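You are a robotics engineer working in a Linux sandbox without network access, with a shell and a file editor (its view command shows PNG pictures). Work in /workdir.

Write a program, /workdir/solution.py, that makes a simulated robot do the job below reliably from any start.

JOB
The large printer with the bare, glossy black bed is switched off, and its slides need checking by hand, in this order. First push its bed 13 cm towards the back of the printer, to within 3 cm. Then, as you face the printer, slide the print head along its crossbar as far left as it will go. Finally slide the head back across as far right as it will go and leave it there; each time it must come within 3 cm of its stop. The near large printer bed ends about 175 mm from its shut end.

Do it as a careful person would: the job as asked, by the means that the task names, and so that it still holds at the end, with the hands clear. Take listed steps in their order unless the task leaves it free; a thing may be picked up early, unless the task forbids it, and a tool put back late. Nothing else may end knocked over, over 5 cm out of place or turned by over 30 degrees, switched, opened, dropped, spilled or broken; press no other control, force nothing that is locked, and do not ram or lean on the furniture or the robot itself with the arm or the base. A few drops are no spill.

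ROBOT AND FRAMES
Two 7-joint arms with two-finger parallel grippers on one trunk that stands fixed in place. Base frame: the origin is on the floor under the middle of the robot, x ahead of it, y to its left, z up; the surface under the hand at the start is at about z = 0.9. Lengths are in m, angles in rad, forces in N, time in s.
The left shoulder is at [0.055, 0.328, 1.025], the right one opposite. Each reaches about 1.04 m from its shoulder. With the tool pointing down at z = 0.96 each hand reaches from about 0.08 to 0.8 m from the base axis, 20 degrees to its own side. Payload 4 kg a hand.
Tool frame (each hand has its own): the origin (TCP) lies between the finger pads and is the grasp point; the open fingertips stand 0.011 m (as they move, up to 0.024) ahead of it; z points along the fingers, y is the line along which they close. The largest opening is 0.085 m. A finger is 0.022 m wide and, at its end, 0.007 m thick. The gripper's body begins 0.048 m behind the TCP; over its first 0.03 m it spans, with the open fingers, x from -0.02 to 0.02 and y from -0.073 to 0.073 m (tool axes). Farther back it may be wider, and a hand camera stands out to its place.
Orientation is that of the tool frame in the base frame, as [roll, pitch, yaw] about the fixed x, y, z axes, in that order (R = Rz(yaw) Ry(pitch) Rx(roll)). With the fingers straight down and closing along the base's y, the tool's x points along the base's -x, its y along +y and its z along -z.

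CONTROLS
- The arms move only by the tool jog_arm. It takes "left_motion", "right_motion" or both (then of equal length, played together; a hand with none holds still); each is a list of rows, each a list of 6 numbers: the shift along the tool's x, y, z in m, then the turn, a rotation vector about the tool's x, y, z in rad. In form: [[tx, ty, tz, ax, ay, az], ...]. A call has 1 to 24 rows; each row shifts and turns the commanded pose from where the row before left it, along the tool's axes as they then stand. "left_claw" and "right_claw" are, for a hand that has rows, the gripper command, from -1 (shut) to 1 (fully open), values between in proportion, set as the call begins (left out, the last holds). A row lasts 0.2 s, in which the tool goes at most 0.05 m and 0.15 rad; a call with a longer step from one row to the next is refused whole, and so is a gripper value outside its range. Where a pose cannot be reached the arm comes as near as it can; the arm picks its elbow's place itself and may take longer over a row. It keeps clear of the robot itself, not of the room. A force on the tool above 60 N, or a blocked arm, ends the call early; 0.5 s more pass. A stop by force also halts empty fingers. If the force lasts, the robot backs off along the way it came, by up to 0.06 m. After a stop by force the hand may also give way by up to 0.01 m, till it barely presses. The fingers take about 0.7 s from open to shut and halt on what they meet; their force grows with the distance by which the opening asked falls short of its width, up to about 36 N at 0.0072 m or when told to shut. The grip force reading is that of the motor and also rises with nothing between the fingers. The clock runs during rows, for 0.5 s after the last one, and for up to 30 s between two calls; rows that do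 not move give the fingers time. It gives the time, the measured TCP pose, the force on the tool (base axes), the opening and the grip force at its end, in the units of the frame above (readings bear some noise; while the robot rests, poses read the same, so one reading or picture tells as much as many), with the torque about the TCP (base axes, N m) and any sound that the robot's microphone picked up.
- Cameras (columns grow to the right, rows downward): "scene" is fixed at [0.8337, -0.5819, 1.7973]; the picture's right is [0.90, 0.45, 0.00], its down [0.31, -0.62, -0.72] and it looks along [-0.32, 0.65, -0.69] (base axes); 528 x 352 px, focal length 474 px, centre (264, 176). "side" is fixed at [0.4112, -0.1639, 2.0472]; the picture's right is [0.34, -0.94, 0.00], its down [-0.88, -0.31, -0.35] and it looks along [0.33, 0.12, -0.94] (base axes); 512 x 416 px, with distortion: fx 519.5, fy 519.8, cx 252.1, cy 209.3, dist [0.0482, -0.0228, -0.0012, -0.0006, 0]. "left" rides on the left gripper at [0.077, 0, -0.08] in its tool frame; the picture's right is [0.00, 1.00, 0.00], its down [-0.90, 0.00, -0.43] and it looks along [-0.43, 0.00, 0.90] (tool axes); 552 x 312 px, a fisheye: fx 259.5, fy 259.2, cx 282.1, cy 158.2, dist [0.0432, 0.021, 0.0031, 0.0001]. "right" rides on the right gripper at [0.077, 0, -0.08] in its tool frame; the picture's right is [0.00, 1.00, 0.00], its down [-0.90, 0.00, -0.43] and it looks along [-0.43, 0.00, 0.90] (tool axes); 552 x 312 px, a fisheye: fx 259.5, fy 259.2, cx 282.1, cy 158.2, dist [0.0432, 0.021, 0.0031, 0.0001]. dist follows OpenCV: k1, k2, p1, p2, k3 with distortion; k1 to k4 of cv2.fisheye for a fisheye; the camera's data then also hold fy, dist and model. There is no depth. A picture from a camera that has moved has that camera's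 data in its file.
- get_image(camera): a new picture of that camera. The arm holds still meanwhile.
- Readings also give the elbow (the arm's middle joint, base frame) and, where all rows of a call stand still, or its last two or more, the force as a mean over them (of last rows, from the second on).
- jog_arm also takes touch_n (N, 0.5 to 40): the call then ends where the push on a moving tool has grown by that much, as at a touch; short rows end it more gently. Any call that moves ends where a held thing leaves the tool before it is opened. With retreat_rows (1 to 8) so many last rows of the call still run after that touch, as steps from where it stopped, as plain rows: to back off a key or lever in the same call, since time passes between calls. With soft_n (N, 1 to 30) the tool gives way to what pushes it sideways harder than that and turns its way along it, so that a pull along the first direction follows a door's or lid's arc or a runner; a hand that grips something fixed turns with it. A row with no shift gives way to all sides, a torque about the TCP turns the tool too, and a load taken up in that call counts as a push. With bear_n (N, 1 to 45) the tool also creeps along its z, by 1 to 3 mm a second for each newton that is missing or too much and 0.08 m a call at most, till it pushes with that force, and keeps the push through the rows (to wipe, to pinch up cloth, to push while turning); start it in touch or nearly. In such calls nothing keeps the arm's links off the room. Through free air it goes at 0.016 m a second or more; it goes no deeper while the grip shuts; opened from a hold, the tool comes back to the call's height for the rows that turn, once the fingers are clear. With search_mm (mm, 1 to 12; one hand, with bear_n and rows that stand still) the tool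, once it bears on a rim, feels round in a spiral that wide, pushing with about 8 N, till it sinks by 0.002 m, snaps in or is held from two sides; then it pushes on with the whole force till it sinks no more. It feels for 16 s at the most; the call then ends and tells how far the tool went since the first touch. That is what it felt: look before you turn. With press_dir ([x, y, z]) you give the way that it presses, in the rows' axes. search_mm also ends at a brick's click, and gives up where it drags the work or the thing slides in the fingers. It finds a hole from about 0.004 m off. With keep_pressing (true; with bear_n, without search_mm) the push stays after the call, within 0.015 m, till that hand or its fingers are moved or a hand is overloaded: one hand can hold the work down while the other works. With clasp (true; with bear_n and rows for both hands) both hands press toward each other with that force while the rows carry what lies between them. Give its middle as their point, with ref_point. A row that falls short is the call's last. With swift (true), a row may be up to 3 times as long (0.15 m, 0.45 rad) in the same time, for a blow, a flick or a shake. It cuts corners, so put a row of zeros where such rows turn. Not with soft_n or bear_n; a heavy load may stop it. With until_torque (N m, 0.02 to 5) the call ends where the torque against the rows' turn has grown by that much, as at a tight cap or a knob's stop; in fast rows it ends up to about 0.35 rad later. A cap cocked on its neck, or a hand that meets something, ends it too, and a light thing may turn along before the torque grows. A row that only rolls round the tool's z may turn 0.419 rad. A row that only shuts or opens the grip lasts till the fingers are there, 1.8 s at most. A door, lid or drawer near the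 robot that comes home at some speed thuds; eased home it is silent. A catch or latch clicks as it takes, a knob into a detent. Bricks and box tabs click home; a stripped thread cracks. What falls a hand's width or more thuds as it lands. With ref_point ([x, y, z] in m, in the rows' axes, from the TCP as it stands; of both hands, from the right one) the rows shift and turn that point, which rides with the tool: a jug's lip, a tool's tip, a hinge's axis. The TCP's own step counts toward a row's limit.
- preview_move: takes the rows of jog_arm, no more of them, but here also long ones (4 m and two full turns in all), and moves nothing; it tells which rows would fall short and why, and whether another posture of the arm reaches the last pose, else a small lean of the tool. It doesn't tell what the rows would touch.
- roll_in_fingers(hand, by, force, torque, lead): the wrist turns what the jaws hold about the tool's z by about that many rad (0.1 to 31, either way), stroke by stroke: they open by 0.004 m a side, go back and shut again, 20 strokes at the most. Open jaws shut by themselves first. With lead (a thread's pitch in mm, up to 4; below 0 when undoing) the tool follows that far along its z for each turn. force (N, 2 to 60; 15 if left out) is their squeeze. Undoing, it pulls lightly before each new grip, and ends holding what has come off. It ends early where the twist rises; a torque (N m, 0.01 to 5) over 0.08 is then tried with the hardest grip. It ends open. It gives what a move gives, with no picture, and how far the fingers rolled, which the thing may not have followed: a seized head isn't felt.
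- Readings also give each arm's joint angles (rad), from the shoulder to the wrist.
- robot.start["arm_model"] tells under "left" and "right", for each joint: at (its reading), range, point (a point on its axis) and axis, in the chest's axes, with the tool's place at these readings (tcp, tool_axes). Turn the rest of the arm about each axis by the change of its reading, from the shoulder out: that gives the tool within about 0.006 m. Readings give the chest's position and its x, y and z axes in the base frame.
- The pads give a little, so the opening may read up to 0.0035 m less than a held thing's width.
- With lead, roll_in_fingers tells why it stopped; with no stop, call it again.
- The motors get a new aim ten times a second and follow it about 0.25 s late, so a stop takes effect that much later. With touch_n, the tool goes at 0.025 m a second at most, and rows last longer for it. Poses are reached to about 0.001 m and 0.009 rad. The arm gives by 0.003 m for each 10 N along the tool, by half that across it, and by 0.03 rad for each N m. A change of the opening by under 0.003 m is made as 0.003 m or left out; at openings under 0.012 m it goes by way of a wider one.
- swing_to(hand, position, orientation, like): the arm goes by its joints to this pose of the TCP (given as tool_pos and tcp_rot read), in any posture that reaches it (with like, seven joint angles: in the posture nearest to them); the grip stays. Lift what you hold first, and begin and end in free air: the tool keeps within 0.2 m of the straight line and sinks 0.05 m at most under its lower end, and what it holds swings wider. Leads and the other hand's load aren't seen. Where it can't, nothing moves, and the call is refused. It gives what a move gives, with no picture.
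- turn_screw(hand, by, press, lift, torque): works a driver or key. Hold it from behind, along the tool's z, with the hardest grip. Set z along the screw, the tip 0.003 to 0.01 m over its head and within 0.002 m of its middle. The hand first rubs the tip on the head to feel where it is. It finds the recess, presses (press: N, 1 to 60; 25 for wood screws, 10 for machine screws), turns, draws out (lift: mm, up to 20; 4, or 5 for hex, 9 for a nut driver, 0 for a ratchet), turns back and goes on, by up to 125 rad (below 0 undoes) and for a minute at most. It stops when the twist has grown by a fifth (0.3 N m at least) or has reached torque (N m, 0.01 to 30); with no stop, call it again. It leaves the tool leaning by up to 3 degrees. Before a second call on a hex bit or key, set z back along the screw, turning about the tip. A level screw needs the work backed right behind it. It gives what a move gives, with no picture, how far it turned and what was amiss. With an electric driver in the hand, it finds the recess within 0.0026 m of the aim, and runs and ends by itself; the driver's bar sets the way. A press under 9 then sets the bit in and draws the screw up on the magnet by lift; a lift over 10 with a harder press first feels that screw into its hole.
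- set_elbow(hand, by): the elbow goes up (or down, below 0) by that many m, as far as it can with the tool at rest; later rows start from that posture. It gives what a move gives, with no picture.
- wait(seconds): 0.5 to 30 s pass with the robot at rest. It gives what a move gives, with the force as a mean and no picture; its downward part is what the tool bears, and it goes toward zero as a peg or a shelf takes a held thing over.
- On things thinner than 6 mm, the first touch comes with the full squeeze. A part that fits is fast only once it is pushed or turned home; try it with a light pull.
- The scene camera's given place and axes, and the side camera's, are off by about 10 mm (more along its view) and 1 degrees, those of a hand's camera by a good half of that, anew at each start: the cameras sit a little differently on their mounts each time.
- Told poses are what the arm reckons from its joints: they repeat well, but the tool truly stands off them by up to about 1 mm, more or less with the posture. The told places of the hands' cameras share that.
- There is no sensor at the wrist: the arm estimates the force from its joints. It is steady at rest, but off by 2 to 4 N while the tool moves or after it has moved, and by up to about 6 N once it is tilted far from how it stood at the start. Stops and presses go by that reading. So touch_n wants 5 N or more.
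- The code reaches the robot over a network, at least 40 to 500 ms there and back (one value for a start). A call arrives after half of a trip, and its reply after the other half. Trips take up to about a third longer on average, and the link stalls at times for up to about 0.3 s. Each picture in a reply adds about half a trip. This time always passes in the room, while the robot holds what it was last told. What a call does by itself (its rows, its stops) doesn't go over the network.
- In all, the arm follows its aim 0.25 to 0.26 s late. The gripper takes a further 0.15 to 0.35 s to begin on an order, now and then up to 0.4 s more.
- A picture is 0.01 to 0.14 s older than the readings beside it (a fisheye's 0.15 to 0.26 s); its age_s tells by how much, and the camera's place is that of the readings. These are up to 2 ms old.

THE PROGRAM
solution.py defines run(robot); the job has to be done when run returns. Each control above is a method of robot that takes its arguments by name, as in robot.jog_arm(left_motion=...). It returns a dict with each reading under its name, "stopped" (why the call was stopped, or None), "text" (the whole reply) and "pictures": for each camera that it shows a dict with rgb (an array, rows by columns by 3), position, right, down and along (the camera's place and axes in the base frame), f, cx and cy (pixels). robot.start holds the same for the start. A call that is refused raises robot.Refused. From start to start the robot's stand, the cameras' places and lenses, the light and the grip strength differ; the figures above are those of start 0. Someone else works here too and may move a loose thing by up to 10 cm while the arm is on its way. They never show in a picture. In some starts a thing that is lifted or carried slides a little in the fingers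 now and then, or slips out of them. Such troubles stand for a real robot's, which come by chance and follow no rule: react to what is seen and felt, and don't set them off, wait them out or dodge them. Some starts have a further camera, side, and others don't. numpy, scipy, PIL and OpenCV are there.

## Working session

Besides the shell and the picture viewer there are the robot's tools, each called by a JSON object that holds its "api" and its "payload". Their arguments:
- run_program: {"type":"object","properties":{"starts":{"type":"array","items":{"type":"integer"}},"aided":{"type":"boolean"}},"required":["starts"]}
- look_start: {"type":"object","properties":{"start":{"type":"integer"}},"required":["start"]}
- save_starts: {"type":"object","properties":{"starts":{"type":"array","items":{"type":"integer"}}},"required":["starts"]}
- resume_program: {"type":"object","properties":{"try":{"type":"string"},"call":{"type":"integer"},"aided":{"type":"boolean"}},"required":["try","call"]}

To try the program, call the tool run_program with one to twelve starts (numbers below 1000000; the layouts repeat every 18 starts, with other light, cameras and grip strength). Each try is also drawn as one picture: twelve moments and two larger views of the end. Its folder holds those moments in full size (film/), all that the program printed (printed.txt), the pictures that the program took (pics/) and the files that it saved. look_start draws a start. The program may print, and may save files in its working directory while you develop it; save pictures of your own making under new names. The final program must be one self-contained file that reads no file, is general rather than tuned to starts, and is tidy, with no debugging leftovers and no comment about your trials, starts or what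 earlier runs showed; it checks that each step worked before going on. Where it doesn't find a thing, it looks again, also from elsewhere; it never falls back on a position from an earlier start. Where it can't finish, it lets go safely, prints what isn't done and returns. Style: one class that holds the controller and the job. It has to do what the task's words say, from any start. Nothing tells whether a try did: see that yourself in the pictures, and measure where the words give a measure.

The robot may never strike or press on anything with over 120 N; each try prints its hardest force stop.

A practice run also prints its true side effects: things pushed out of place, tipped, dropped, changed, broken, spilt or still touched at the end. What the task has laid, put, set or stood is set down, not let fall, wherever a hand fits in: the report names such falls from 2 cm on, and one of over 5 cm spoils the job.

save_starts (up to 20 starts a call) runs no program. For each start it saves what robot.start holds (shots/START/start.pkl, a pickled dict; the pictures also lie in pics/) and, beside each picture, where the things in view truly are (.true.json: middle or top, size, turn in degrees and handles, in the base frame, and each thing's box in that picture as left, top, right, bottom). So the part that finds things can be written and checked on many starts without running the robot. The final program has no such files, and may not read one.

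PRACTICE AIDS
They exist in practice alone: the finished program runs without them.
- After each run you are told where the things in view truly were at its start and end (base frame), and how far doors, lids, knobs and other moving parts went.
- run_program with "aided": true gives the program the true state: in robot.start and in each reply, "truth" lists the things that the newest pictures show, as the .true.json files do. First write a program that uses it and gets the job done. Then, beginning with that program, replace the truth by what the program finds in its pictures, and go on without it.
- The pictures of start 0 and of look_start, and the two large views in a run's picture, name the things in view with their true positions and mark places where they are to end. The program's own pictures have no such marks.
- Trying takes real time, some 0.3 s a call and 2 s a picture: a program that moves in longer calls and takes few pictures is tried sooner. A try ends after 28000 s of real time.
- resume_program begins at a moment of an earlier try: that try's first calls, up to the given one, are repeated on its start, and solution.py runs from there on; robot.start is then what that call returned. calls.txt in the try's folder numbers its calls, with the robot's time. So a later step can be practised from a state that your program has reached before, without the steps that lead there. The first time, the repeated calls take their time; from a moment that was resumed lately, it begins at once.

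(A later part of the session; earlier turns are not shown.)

{"api": "run_program", "payload": {"starts": [24,29,30,31]}}

```text
start 24: the program ran to its end; ended at 150 s after 75 calls; force stops 0; side effects: none; picture: runs/009_start24/film.png
truly, at the start (base frame, m): near large printer bed middle [0.659, -0.085, 1.002], slid to -0.105 (shut -0.15, open 0.2); near large printer print head middle [0.798, -0.122, 1.22], slid to -0.02 (shut -0.22, open 0.1); near large printer print key middle [0.517, 0.316, 0.999], slid to -0.0 (shut 0.0, open 0.003); near large printer home key middle [0.501, 0.316, 0.982], slid to -0.0 (shut 0.0, open 0.003); near large printer heat key middle [0.517, 0.28, 0.999], slid to -0.0 (shut 0.0, open 0.003); near large printer probe key middle [0.501, 0.28, 0.982], slid to -0.0 (shut 0.0, open 0.003); near large printer load key middle [0.517, 0.244, 0.999], slid to -0.0 (shut 0.0, open 0.003); near large printer stop key middle [0.501, 0.244, 0.982], slid to -0.0 (shut 0.0, open 0.003); near large printer power switch middle [0.364, 0.155, 0.964], turned to -7.0 degrees (shut -7.0, open 7.0); hex driver middle [0.394, -0.512, 0.904], turned -145.0 degrees; far large printer home key middle [0.525, -0.634, 1.011], slid to -0.0 (shut 0.0, open 0.003); far large printer print key middle [0.541, -0.634, 1.029], slid to -0.0 (shut 0.0, open 0.003); far large printer probe key middle [0.525, -0.67, 1.011], slid to -0.0 (shut 0.0, open 0.003); far large printer heat key middle [0.541, -0.67, 1.029], slid to -0.0 (shut 0.0, open 0.003); solid bed glue tin middle [0.66, 0.49, 0.911], turned -90.0 degrees; far large printer stop key middle [0.525, -0.706, 1.011], slid to -0.0 (shut 0.0, open 0.003)
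truly, at the end (base frame, m): near large printer bed middle [0.789, -0.085, 1.002], slid to 0.0249 (shut -0.15, open 0.2); near large printer print head middle [0.798, -0.242, 1.218], slid to 0.1 (shut -0.22, open 0.1); near large printer print key middle [0.517, 0.316, 0.999], slid to -0.0 (shut 0.0, open 0.003); near large printer home key middle [0.501, 0.316, 0.982], slid to -0.0 (shut 0.0, open 0.003); near large printer heat key middle [0.517, 0.28, 0.999], slid to -0.0 (shut 0.0, open 0.003); near large printer probe key middle [0.501, 0.28, 0.982], slid to -0.0 (shut 0.0, open 0.003); near large printer load key middle [0.517, 0.244, 0.999], slid to -0.0 (shut 0.0, open 0.003); near large printer stop key middle [0.501, 0.244, 0.982], slid to -0.0 (shut 0.0, open 0.003); near large printer power switch middle [0.364, 0.155, 0.964], turned to -7.0 degrees (shut -7.0, open 7.0); near large printer gantry middle [0.826, -0.072, 1.181], slid to 0.1065 (shut 0.0, open 0.44)
truly, parts that move: near large printer bed slides from -150 (shut) to 200 (open) mm: -105 at the start, -105 to 24.9 on the way, 24.9 at the end; near large printer print head slides from -220 (shut) to 100 (open) mm: -20 at the start, -220 to 100 on the way, 100 at the end; near large printer print key slides from 0 (shut) to 3 (open) mm: -0 at the start, -0 to -0 on the way, -0 at the end; near large printer home key slides from 0 (shut) to 3 (open) mm: -0 at the start, -0 to -0 on the way, -0 at the end; near large printer heat key slides from 0 (shut) to 3 (open) mm: -0 at the start, -0 to -0 on the way, -0 at the end; near large printer probe key slides from 0 (shut) to 3 (open) mm: -0 at the start, -0 to -0 on the way, -0 at the end; near large printer load key slides from 0 (shut) to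 3 (open) mm: -0 at the start, -0 to -0 on the way, -0 at the end; near large printer stop key slides from 0 (shut) to 3 (open) mm: -0 at the start, -0 to -0 on the way, -0 at the end
Printer front at [ 0.362 -0.085  0.96 ]; working with the right hand.
The bed has gone back 131 mm.
The head is at its left stop, +227 mm from the middle.
The head is at its right stop, -98 mm from the middle.
Done: bed pushed back, head slid to its left stop and left at its right stop.

start 29: the program ran to its end; ended at 154 s after 75 calls; force stops 0; side effects: none; picture: runs/009_start29/film.png
truly, at the start (base frame, m): near large printer bed middle [0.659, 0.015, 1.002], slid to -0.105 (shut -0.15, open 0.2); near large printer print head middle [0.798, -0.022, 1.22], slid to -0.02 (shut -0.22, open 0.1); near large printer power switch middle [0.364, 0.255, 0.964], turned to -7.0 degrees (shut -7.0, open 7.0); near large printer load key middle [0.517, 0.344, 0.999], slid to -0.0 (shut 0.0, open 0.003); near large printer stop key middle [0.501, 0.344, 0.982], slid to -0.0 (shut 0.0, open 0.003); near large printer heat key middle [0.517, 0.38, 0.999], slid to -0.0 (shut 0.0, open 0.003); near large printer probe key middle [0.501, 0.38, 0.982], slid to -0.0 (shut 0.0, open 0.003); near large printer print key middle [0.517, 0.416, 0.999], slid to -0.0 (shut 0.0, open 0.003); near large printer home key middle [0.501, 0.416, 0.982], slid to -0.0 (shut 0.0, open 0.003); hex driver middle [0.394, -0.412, 0.904], turned -145.0 degrees; far large printer home key middle [0.525, -0.534, 1.011], slid to -0.0 (shut 0.0, open 0.003); far large printer print key middle [0.541, -0.534, 1.029], slid to -0.0 (shut 0.0, open 0.003); far large printer probe key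 middle [0.525, -0.57, 1.011], slid to -0.0 (shut 0.0, open 0.003); far large printer heat key middle [0.541, -0.57, 1.029], slid to -0.0 (shut 0.0, open 0.003); far large printer stop key middle [0.525, -0.606, 1.011], slid to -0.0 (shut 0.0, open 0.003); far large printer load key middle [0.541, -0.606, 1.029], slid to -0.0 (shut 0.0, open 0.003)
truly, at the end (base frame, m): near large printer bed middle [0.789, 0.015, 1.002], slid to 0.0247 (shut -0.15, open 0.2); near large printer print head middle [0.798, -0.142, 1.218], slid to 0.1 (shut -0.22, open 0.1); far large printer print key middle [0.541, -0.534, 1.029], slid to -0.0 (shut 0.0, open 0.003); far large printer home key middle [0.525, -0.534, 1.011], slid to -0.0 (shut 0.0, open 0.003); hex driver middle [0.394, -0.412, 0.904], turned -145.0 degrees; far large printer heat key middle [0.541, -0.57, 1.029], slid to -0.0 (shut 0.0, open 0.003); far large printer probe key middle [0.525, -0.57, 1.011], slid to -0.0 (shut 0.0, open 0.003); far large printer load key middle [0.541, -0.606, 1.029], slid to -0.0 (shut 0.0, open 0.003); far large printer stop key middle [0.525, -0.606, 1.011], slid to -0.0 (shut 0.0, open 0.003); near large printer gantry middle [0.826, 0.028, 1.181], slid to 0.1064 (shut 0.0, open 0.44); far large printer power switch middle [0.341, -0.695, 0.964], turned to -7.0 degrees (shut -7.0, open 7.0); near large printer power switch middle [0.364, 0.255, 0.964], turned to -7.0 degrees (shut -7.0, open 7.0); near large printer load key middle [0.517, 0.344, 0.999], slid to -0.0 (shut 0.0, open 0.003); near large printer stop key middle [0.501, 0.344, 0.982], slid to -0.0 (shut 0.0, open 0.003); near large printer heat key middle [0.517, 0.38, 0.999], slid to -0.0 (shut 0.0, open 0.003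)
truly, parts that move: near large printer bed slides from -150 (shut) to 200 (open) mm: -105 at the start, -105 to 24.7 on the way, 24.7 at the end; near large printer print head slides from -220 (shut) to 100 (open) mm: -20 at the start, -220 to 100 on the way, 100 at the end; near large printer power switch turns from -7 (shut) to 7 (open) degrees: -7 at the start, -7 to -7 on the way, -7 at the end; near large printer load key slides from 0 (shut) to 3 (open) mm: -0 at the start, -0 to -0 on the way, -0 at the end; near large printer stop key slides from 0 (shut) to 3 (open) mm: -0 at the start, -0 to -0 on the way, -0 at the end; near large printer heat key slides from 0 (shut) to 3 (open) mm: -0 at the start, -0 to -0 on the way, -0 at the end; near large printer probe key slides from 0 (shut) to 3 (open) mm: -0 at the start, -0 to -0 on the way, -0 at the end; near large printer print key slides from 0 (shut) to 3 (open) mm: -0 at the start, -0 to -0 on the way, -0 at the end
Printer front at [0.372 0.016 0.951]; working with the left hand.
The bed has gone back 130 mm.
The head is at its left stop, +214 mm from the middle.
The head is at its right stop, -106 mm from the middle.
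Done: bed pushed back, head slid to its left stop and left at its right stop.

start 30: the program ran to its end; ended at 164 s after 75 calls; force stops 0; side effects: none; picture: runs/009_start30/film.png
truly, at the start (base frame, m): near large printer bed middle [0.659, -0.085, 1.002], slid to -0.105 (shut -0.15, open 0.2); near large printer print head middle [0.798, -0.122, 1.22], slid to -0.02 (shut -0.22, open 0.1); near large printer print key middle [0.517, 0.316, 0.999], slid to -0.0 (shut 0.0, open 0.003); near large printer home key middle [0.501, 0.316, 0.982], slid to -0.0 (shut 0.0, open 0.003); near large printer heat key middle [0.517, 0.28, 0.999], slid to -0.0 (shut 0.0, open 0.003); near large printer probe key middle [0.501, 0.28, 0.982], slid to -0.0 (shut 0.0, open 0.003); near large printer load key middle [0.517, 0.244, 0.999], slid to -0.0 (shut 0.0, open 0.003); near large printer stop key middle [0.501, 0.244, 0.982], slid to -0.0 (shut 0.0, open 0.003); near large printer power switch middle [0.364, 0.155, 0.964], turned to -7.0 degrees (shut -7.0, open 7.0); hex driver middle [0.394, -0.512, 0.904], turned -145.0 degrees; far large printer home key middle [0.525, -0.634, 1.011], slid to -0.0 (shut 0.0, open 0.003); far large printer print key middle [0.541, -0.634, 1.029], slid to -0.0 (shut 0.0, open 0.003); far large printer probe key middle [0.525, -0.67, 1.011], slid to -0.0 (shut 0.0, open 0.003); far large printer heat key middle [0.541, -0.67, 1.029], slid to -0.0 (shut 0.0, open 0.003); solid bed glue tin middle [0.66, 0.49, 0.911], turned -90.0 degrees; far large printer stop key middle [0.525, -0.706, 1.011], slid to -0.0 (shut 0.0, open 0.003)
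truly, at the end (base frame, m): near large printer bed middle [0.788, -0.085, 1.002], slid to 0.0241 (shut -0.15, open 0.2); near large printer print head middle [0.798, -0.242, 1.218], slid to 0.1 (shut -0.22, open 0.1); near large printer print key middle [0.517, 0.316, 0.999], slid to -0.0 (shut 0.0, open 0.003); near large printer home key middle [0.501, 0.316, 0.982], slid to -0.0 (shut 0.0, open 0.003); near large printer heat key middle [0.517, 0.28, 0.999], slid to -0.0 (shut 0.0, open 0.003); near large printer probe key middle [0.501, 0.28, 0.982], slid to -0.0 (shut 0.0, open 0.003); near large printer load key middle [0.517, 0.244, 0.999], slid to -0.0 (shut 0.0, open 0.003); near large printer stop key middle [0.501, 0.244, 0.982], slid to -0.0 (shut 0.0, open 0.003); near large printer gantry middle [0.826, -0.072, 1.181], slid to 0.1062 (shut 0.0, open 0.44); near large printer power switch middle [0.364, 0.155, 0.964], turned to -7.0 degrees (shut -7.0, open 7.0)
truly, parts that move: near large printer bed slides from -150 (shut) to 200 (open) mm: -105 at the start, -105 to 24.1 on the way, 24.1 at the end; near large printer print head slides from -220 (shut) to 100 (open) mm: -20 at the start, -220 to 100 on the way, 100 at the end; near large printer print key slides from 0 (shut) to 3 (open) mm: -0 at the start, -0 to -0 on the way, -0 at the end; near large printer home key slides from 0 (shut) to 3 (open) mm: -0 at the start, -0 to -0 on the way, -0 at the end; near large printer heat key slides from 0 (shut) to 3 (open) mm: -0 at the start, -0 to -0 on the way, -0 at the end; near large printer probe key slides from 0 (shut) to 3 (open) mm: -0 at the start, -0 to -0 on the way, -0 at the end; near large printer load key slides from 0 (shut) to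 3 (open) mm: -0 at the start, -0 to -0 on the way, -0 at the end; near large printer stop key slides from 0 (shut) to 3 (open) mm: -0 at the start, -0 to -0 on the way, -0 at the end
Printer front at [ 0.368 -0.079  0.951]; working with the right hand.
The bed has gone back 129 mm.
The head is at its left stop, +217 mm from the middle.
The head is at its right stop, -105 mm from the middle.
Done: bed pushed back, head slid to its left stop and left at its right stop.

start 31: the program ran to its end; ended at 154 s after 75 calls; force stops 0; side effects: none; picture: runs/009_start31/film.png
truly, at the start (base frame, m): near large printer bed middle [0.659, -0.035, 1.002], slid to -0.105 (shut -0.15, open 0.2); near large printer print head middle [0.798, -0.072, 1.22], slid to -0.02 (shut -0.22, open 0.1); near large printer heat key middle [0.517, 0.33, 0.999], slid to -0.0 (shut 0.0, open 0.003); near large printer probe key middle [0.501, 0.33, 0.982], slid to -0.0 (shut 0.0, open 0.003); near large printer print key middle [0.517, 0.366, 0.999], slid to -0.0 (shut 0.0, open 0.003); near large printer home key middle [0.501, 0.366, 0.982], slid to -0.0 (shut 0.0, open 0.003); near large printer load key middle [0.517, 0.294, 0.999], slid to -0.0 (shut 0.0, open 0.003); near large printer stop key middle [0.501, 0.294, 0.982], slid to -0.0 (shut 0.0, open 0.003); near large printer power switch middle [0.364, 0.205, 0.964], turned to -7.0 degrees (shut -7.0, open 7.0); hex driver middle [0.394, -0.462, 0.904], turned -145.0 degrees; far large printer home key middle [0.525, -0.584, 1.011], slid to -0.0 (shut 0.0, open 0.003); far large printer print key middle [0.541, -0.584, 1.029], slid to -0.0 (shut 0.0, open 0.003); far large printer probe key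 middle [0.525, -0.62, 1.011], slid to -0.0 (shut 0.0, open 0.003); far large printer heat key middle [0.541, -0.62, 1.029], slid to -0.0 (shut 0.0, open 0.003); far large printer stop key middle [0.525, -0.656, 1.011], slid to -0.0 (shut 0.0, open 0.003); far large printer load key middle [0.541, -0.656, 1.029], slid to -0.0 (shut 0.0, open 0.003)
truly, at the end (base frame, m): near large printer bed middle [0.789, -0.035, 1.002], slid to 0.0253 (shut -0.15, open 0.2); near large printer print head middle [0.798, -0.192, 1.218], slid to 0.1 (shut -0.22, open 0.1); hex driver middle [0.394, -0.462, 0.904], turned -145.0 degrees; far large printer home key middle [0.525, -0.584, 1.011], slid to -0.0 (shut 0.0, open 0.003); far large printer probe key middle [0.525, -0.62, 1.011], slid to -0.0 (shut 0.0, open 0.003); near large printer gantry middle [0.826, -0.022, 1.181], slid to 0.1064 (shut 0.0, open 0.44); far large printer load key middle [0.541, -0.656, 1.029], slid to -0.0 (shut 0.0, open 0.003); far large printer stop key middle [0.525, -0.656, 1.011], slid to -0.0 (shut 0.0, open 0.003); near large printer power switch middle [0.364, 0.205, 0.964], turned to -7.0 degrees (shut -7.0, open 7.0); far large printer power switch middle [0.341, -0.745, 0.964], turned to -7.0 degrees (shut -7.0, open 7.0); near large printer load key middle [0.517, 0.294, 0.999], slid to -0.0 (shut 0.0, open 0.003); near large printer stop key middle [0.501, 0.294, 0.982], slid to -0.0 (shut 0.0, open 0.003); near large printer heat key middle [0.517, 0.33, 0.999], slid to -0.0 (shut 0.0, open 0.003)
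truly, parts that move: near large printer bed slides from -150 (shut) to 200 (open) mm: -105 at the start, -105 to 25.3 on the way, 25.3 at the end; near large printer print head slides from -220 (shut) to 100 (open) mm: -20 at the start, -220 to 100 on the way, 100 at the end; near large printer heat key slides from 0 (shut) to 3 (open) mm: -0 at the start, -0 to -0 on the way, -0 at the end; near large printer probe key slides from 0 (shut) to 3 (open) mm: -0 at the start, -0 to -0 on the way, -0 at the end; near large printer print key slides from 0 (shut) to 3 (open) mm: -0 at the start, -0 to -0 on the way, -0 at the end; near large printer home key slides from 0 (shut) to 3 (open) mm: -0 at the start, -0 to -0 on the way, -0 at the end; near large printer load key slides from 0 (shut) to 3 (open) mm: -0 at the start, -0 to -0 on the way, -0 at the end; near large printer stop key slides from 0 (shut) to 3 (open) mm: -0 at the start, -0 to -0 on the way, -0 at the end
Printer front at [ 0.364 -0.037  0.963]; working with the left hand.
The bed has gone back 129 mm.
The head is at its left stop, +223 mm from the middle.
The head is at its right stop, -102 mm from the middle.
Done: bed pushed back, head slid to its left stop and left at its right stop.
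```

```bash
cd /workdir && for s in 24 29 30 31; do echo == $s; grep -v pic runs/009_start$s/log.txt | cut -c1-118 | sed -n '8,14p;27,36p'; done; grep -v pic runs/009_start30/log.txt | cut -c1-118 | sed -n '37,70p'
```

```text
== 24
r jog 26.8 5 tn 0 [0.4342, -0.0864, 1.0652] F [-1.5, 1.7, 0.5] gap 0.0 q4 1.395  
r jog 30.4 24 tn 6 [0.4338, -0.0861, 1.0358] F [-2.6, 0.9, 0.3] gap 0.0 q4 1.473  hand): the force on the tool change 
r jog 31.1 1 tn 0 [0.4336, -0.0862, 1.0613] F [-1.4, 0.9, -1.1] gap 0.0 q4 1.41  
r jog 32.3 3 tn 0 [0.3365, -0.085, 1.06] F [-1.4, 0.9, 0.4] gap 0.0 q4 1.644  
r jog 35.7 14 tn 6 [0.3369, -0.0848, 1.0268] F [-1.0, 0.1, 0.3] gap 0.0 q4 1.724  
r jog 40.9 24 tn 6 [0.3881, -0.0851, 1.0264] F [-1.8, 1.8, 0.5] gap 0.0 q4 1.604  hand): the force on the tool change 
r jog 46.3 24 tn 40 [0.4985, -0.0851, 1.0262] F [-11.3, 2.4, 0.3] gap 0.0 q4 1.278  
r jog 74.3 3 tn 0 [0.6599, -0.0629, 1.24] F [-0.6, 3.4, 1.4] gap 0.0852 q4 1.731  
r jog 75.2 2 tn 0 [0.7205, -0.0648, 1.2392] F [0.1, 4.1, 1.6] gap 0.0852 q4 1.581  
r jog 77.8 10 tn 6 [0.7598, -0.0656, 1.2381] F [0.8, 4.5, 1.2] gap 0.0852 q4 1.475  
r jog 79.3 1 tn 0 [0.7591, -0.0645, 1.2389] F [-0.7, 5.3, 0.5] gap 0.042 q4 1.475  
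r jog 80.5 1 tn 0 [0.7602, -0.0653, 1.2387] F [1.1, 4.6, 1.9] gap 0.0489 q4 1.475  
r jog 83.8 19 tn 6 [0.7593, -0.0658, 1.2181] F [0.7, 4.7, 2.5] gap 0.0489 q4 1.529  hand): the force on the tool chang
r jog 84.5 1 tn 0 [0.7601, -0.065, 1.2339] F [-0.2, 4.2, 0.9] gap 0.0489 q4 1.484  
r jog 85.7 1 tn 0 [0.7601, -0.0646, 1.234] F [-0.3, 6.2, 0.4] gap 0.042 q4 1.485  
r jog 86.9 1 tn 0 [0.7604, -0.0655, 1.2337] F [0.0, 4.6, 0.6] gap 0.0489 q4 1.485  
r jog 89.4 10 tn 22.0 [0.7623, -0.0317, 1.2342] F [-0.9, -1.6, 1.2] gap 0.0495 q4 1.393  
== 29
l jog 27.0 5 tn 0 [0.4527, 0.0173, 1.0563] F [-0.1, -1.6, -0.7] gap 0.0 q4 1.218  
l jog 29.9 24 tn 6 [0.4522, 0.0176, 1.035] F [0.2, -0.3, 0.6] gap 0.0 q4 1.278 hand): the force on the tool changed 
l jog 30.7 1 tn 0 [0.453, 0.0167, 1.06] F [0.0, -1.2, -1.1] gap 0.0 q4 1.208  
l jog 32.2 4 tn 0 [0.346, 0.0163, 1.0602] F [-0.3, 0.3, -1.7] gap 0.0 q4 1.48  
l jog 35.6 14 tn 6 [0.3462, 0.0157, 1.0269] F [-0.2, -0.6, 0.1] gap 0.0 q4 1.559  
l jog 40.3 24 tn 6 [0.3882, 0.0161, 1.0271] F [-1.8, -0.5, -0.5] gap 0.0 q4 1.459 hand): the force on the tool changed
l jog 45.7 24 tn 40 [0.4987, 0.0164, 1.0273] F [-10.3, -0.7, 2.7] gap 0.0 q4 1.11  
l jog 75.5 3 tn 0 [0.6651, 0.0346, 1.2291] F [2.1, -1.6, -0.1] gap 0.0851 q4 1.695  
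l jog 76.5 2 tn 0 [0.7255, 0.0356, 1.2284] F [1.6, -1.6, -0.3] gap 0.0851 q4 1.539  
l jog 79.9 10 tn 6 [0.7638, 0.0347, 1.2284] F [1.6, -1.3, 0.1] gap 0.0851 q4 1.428  
l jog 81.8 1 tn 0 [0.7641, 0.0352, 1.2287] F [1.2, -0.1, 0.6] gap 0.042 q4 1.428  
l jog 83.0 1 tn 0 [0.7642, 0.0342, 1.2285] F [2.3, -1.1, 0.6] gap 0.0486 q4 1.426  
l jog 85.4 19 tn 6 [0.7636, 0.0347, 1.2167] F [2.4, -2.9, 2.3] gap 0.0486 q4 1.457 and): the force on the tool changed
l jog 86.4 1 tn 0 [0.7656, 0.0343, 1.2323] F [3.1, -1.9, -0.8] gap 0.0486 q4 1.408  
l jog 87.8 1 tn 0 [0.7655, 0.0351, 1.2324] F [3.2, -0.3, -0.3] gap 0.042 q4 1.408  
l jog 89.0 1 tn 0 [0.7653, 0.0335, 1.2324] F [3.2, -2.0, -0.2] gap 0.0486 q4 1.407  
l jog 91.7 10 tn 22.0 [0.7641, 0.0671, 1.2323] F [3.3, -9.7, 0.1] gap 0.0497 q4 1.491  
== 30
r jog 17.9 5 tn 0 [0.4465, -0.0794, 1.0564] F [-1.2, 0.8, 0.2] gap 0.0 q4 1.377  
r jog 21.0 24 tn 6 [0.4465, -0.0799, 1.0347] F [-1.8, 0.5, 2.3] gap 0.0 q4 1.431  hand): the force on the tool change 
r jog 22.1 1 tn 0 [0.4456, -0.0802, 1.0597] F [-2.7, 0.3, -1.0] gap 0.0 q4 1.374  
r jog 23.6 3 tn 0 [0.3405, -0.0777, 1.0602] F [-0.7, 2.1, 2.1] gap 0.0 q4 1.63  
r jog 27.3 14 tn 6 [0.3413, -0.0775, 1.0261] F [-0.9, 1.5, 0.5] gap 0.0 q4 1.709  
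r jog 32.4 24 tn 6 [0.3882, -0.0784, 1.0266] F [-3.0, 2.0, 0.2] gap 0.0 q4 1.602  hand): the force on the tool change 
r jog 38.1 24 tn 40 [0.4991, -0.0786, 1.0267] F [-9.6, -0.2, 4.5] gap 0.0 q4 1.265  
r jog 72.5 3 tn 0 [0.6638, -0.0694, 1.2313] F [-0.2, 0.0, -0.3] gap 0.0852 q4 1.759  
r jog 73.9 2 tn 0 [0.7245, -0.0698, 1.2314] F [0.1, 0.2, -1.5] gap 0.0852 q4 1.606  
r jog 76.9 10 tn 6 [0.7639, -0.0701, 1.2322] F [-1.5, -1.6, -0.4] gap 0.0852 q4 1.494  
r jog 78.8 1 tn 0 [0.7621, -0.0647, 1.2321] F [-1.0, 3.4, -0.7] gap 0.042 q4 1.496  
r jog 82.0 1 tn 0 [0.7621, -0.0656, 1.2323] F [-1.1, -0.1, -0.3] gap 0.0488 q4 1.491  
r jog 83.8 19 tn 6 [0.7633, -0.0682, 1.2248] F [-0.1, 2.9, -1.9] gap 0.0488 q4 1.506 hand): the force on the tool chan
r jog 85.6 1 tn 0 [0.7637, -0.0661, 1.2402] F [-2.1, 0.1, -0.5] gap 0.0488 q4 1.47  
r jog 87.3 1 tn 0 [0.7633, -0.0649, 1.2402] F [-2.6, 2.4, -0.2] gap 0.042 q4 1.471  
r jog 89.5 1 tn 0 [0.7638, -0.0674, 1.2414] F [-1.1, 1.0, -0.2] gap 0.0488 q4 1.473  
r jog 92.3 10 tn 22.0 [0.7652, -0.0333, 1.2412] F [-3.5, -6.8, -0.6] gap 0.0496 q4 1.388  
== 31
l jog 26.4 5 tn 0 [0.4428, -0.0373, 1.0682] F [-0.2, -1.4, 0.9] gap 0.0 q4 1.061  
l jog 30.4 24 tn 6 [0.4429, -0.0371, 1.0352] F [-0.7, -0.2, 2.1] gap 0.0 q4 1.157 hand): the force on the tool changed
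l jog 31.1 1 tn 0 [0.4425, -0.0363, 1.0601] F [0.4, -0.8, -1.8] gap 0.0 q4 1.093  
l jog 32.3 3 tn 0 [0.3488, -0.0374, 1.0603] F [0.6, -1.1, 0.4] gap 0.0 q4 1.333  
l jog 35.7 14 tn 6 [0.3484, -0.0382, 1.0274] F [-0.3, -0.8, 1.2] gap 0.0 q4 1.414  
l jog 40.0 24 tn 6 [0.3888, -0.0377, 1.0265] F [-1.4, -1.1, 0.1] gap 0.0 q4 1.321 hand): the force on the tool changed
l jog 45.4 24 tn 40 [0.499, -0.0379, 1.0267] F [-10.7, 1.1, 0.7] gap 0.0 q4 0.949  
l jog 74.9 3 tn 0 [0.6507, -0.0173, 1.2403] F [0.7, 1.9, -1.2] gap 0.0852 q4 1.573  
l jog 76.7 2 tn 0 [0.7102, -0.0167, 1.2399] F [0.1, 1.1, 0.3] gap 0.0852 q4 1.435  
l jog 79.2 10 tn 6 [0.7501, -0.0162, 1.2402] F [1.1, 1.3, -1.7] gap 0.0852 q4 1.321  
l jog 80.8 1 tn 0 [0.7498, -0.0154, 1.24] F [-0.1, 1.9, -0.7] gap 0.042 q4 1.323  
l jog 82.0 1 tn 0 [0.7498, -0.0166, 1.24] F [2.2, 0.8, -0.5] gap 0.0488 q4 1.321  
l jog 85.2 19 tn 6 [0.7496, -0.0166, 1.2173] F [1.9, -0.1, 1.9] gap 0.0488 q4 1.368 hand): the force on the tool chang
l jog 86.0 1 tn 0 [0.7511, -0.0165, 1.2324] F [1.4, 0.1, -1.6] gap 0.0488 q4 1.332  
l jog 87.2 1 tn 0 [0.7512, -0.0158, 1.2332] F [1.2, 2.3, -0.3] gap 0.042 q4 1.335  
l jog 88.5 1 tn 0 [0.7509, -0.0163, 1.2333] F [1.7, 0.6, -0.9] gap 0.0488 q4 1.335  
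l jog 91.1 10 tn 22.0 [0.7493, 0.0176, 1.2324] F [1.4, -5.4, -0.7] gap 0.0492 q4 1.431  
r jog 95.2 10 tn 15.0 [0.7656, 0.0071, 1.2412] F [-2.4, -6.6, -2.5] gap 0.0491 q4 1.286  
r jog 98.1 10 tn 15.1 [0.766, 0.0475, 1.2413] F [-2.7, -5.9, -1.4] gap 0.0491 q4 1.166  
r jog 101.0 10 tn 15.7 [0.7664, 0.0877, 1.2414] F [-3.1, -7.2, -1.7] gap 0.0491 q4 1.028  
r jog 103.9 10 tn 14.5 [0.7666, 0.1283, 1.241] F [-2.8, -6.3, -1.7] gap 0.0496 q4 0.859  
r jog 106.1 10 tn 15.3 [0.7675, 0.1388, 1.2417] F [-1.2, -3.4, 0.4] gap 0.0491 q4 0.794 hand): the force on the tool c
r jog 108.1 11 tn 18.2 [0.7675, 0.1388, 1.2418] F [-1.0, -4.2, -1.5] gap 0.0491 q4 0.792 hand): the force on the tool 
r jog 110.8 17 tn 21.4 [0.7664, 0.1436, 1.2407] F [-1.1, 0.3, -1.3] gap 0.0592 q4 0.791 hand): the force on the tool c
r jog 111.9 1 tn 0 [0.7651, 0.1323, 1.2396] F [1.1, 0.3, 0.2] gap 0.0488 q4 0.873  
r jog 113.4 1 tn 0 [0.7642, 0.1349, 1.2399] F [1.7, 4.0, 1.9] gap 0.042 q4 0.871  
r jog 115.2 1 tn 0 [0.7643, 0.1347, 1.2399] F [0.3, 0.5, 0.1] gap 0.0488 q4 0.876  
r jog 118.3 11 tn 22.6 [0.7638, 0.0986, 1.239] F [1.5, 7.2, -0.8] gap 0.0491 q4 1.031  
r jog 121.4 11 tn 15.8 [0.7638, 0.0597, 1.239] F [1.0, 7.2, -0.1] gap 0.0491 q4 1.166  
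r jog 124.5 11 tn 15.6 [0.7637, 0.0205, 1.239] F [-1.2, 6.3, -0.6] gap 0.0491 q4 1.285  
r jog 127.5 11 tn 16.3 [0.7638, -0.0188, 1.239] F [-0.4, 7.4, -0.5] gap 0.0491 q4 1.384  
r jog 130.5 10 tn 15.0 [0.7638, -0.0588, 1.2386] F [-0.9, 6.8, 1.4] gap 0.0491 q4 1.473  
r jog 133.4 10 tn 15.6 [0.7635, -0.0984, 1.2385] F [-2.9, 6.0, -0.1] gap 0.0496 q4 1.548  
r jog 136.3 10 tn 16.4 [0.7638, -0.1381, 1.2385] F [-3.4, 6.2, -1.1] gap 0.0496 q4 1.609  
r jog 139.2 10 tn 16.1 [0.7638, -0.179, 1.2382] F [-1.9, 6.2, -0.3] gap 0.0496 q4 1.66  
r jog 141.8 10 tn 16.0 [0.7643, -0.1885, 1.2382] F [-1.2, 2.9, -1.0] gap 0.0491 q4 1.669 hand): the force on the tool 
r jog 144.0 11 tn 19.3 [0.7646, -0.1883, 1.2385] F [-0.6, 3.7, -0.4] gap 0.0488 q4 1.667 hand): the force on the tool 
r jog 147.1 17 tn 22.5 [0.7655, -0.1888, 1.2383] F [1.2, 3.4, -0.9] gap 0.0488 q4 1.669  hand): the force on the tool 
r jog 148.2 1 tn 0 [0.763, -0.1877, 1.2399] F [0.0, 0.2, -0.8] gap 0.0488 q4 1.67  
r jog 149.6 1 tn 0 [0.7618, -0.1848, 1.2402] F [-0.6, 0.8, -0.5] gap 0.042 q4 1.672  
r jog 151.1 1 tn 0 [0.7632, -0.1872, 1.2402] F [-1.3, 0.4, -2.2] gap 0.0488 q4 1.67  
r jog 152.8 1 tn 0 [0.7631, -0.187, 1.2402] F [-1.2, 0.4, -2.1] gap 0.0852 q4 1.67  
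r jog 155.5 9 tn 0 [0.6324, -0.1872, 1.2402] F [0.4, -1.3, -0.2] gap 0.0852 q4 2.011  
r jog 157.1 4 tn 0 [0.5276, -0.1058, 1.2505] F [0.3, 0.0, -0.6] gap 0.0852 q4 2.03  
r jog 160.1 4 tn 0 [0.6091, -0.0251, 1.2312] F [-1.3, -0.4, -1.1] gap 0.0852 q4 1.768  
r jog 163.4 5 tn 0 [0.4682, -0.0794, 1.2499] F [-0.2, -0.7, -0.3] gap 0.0852 q4 2.049  
```

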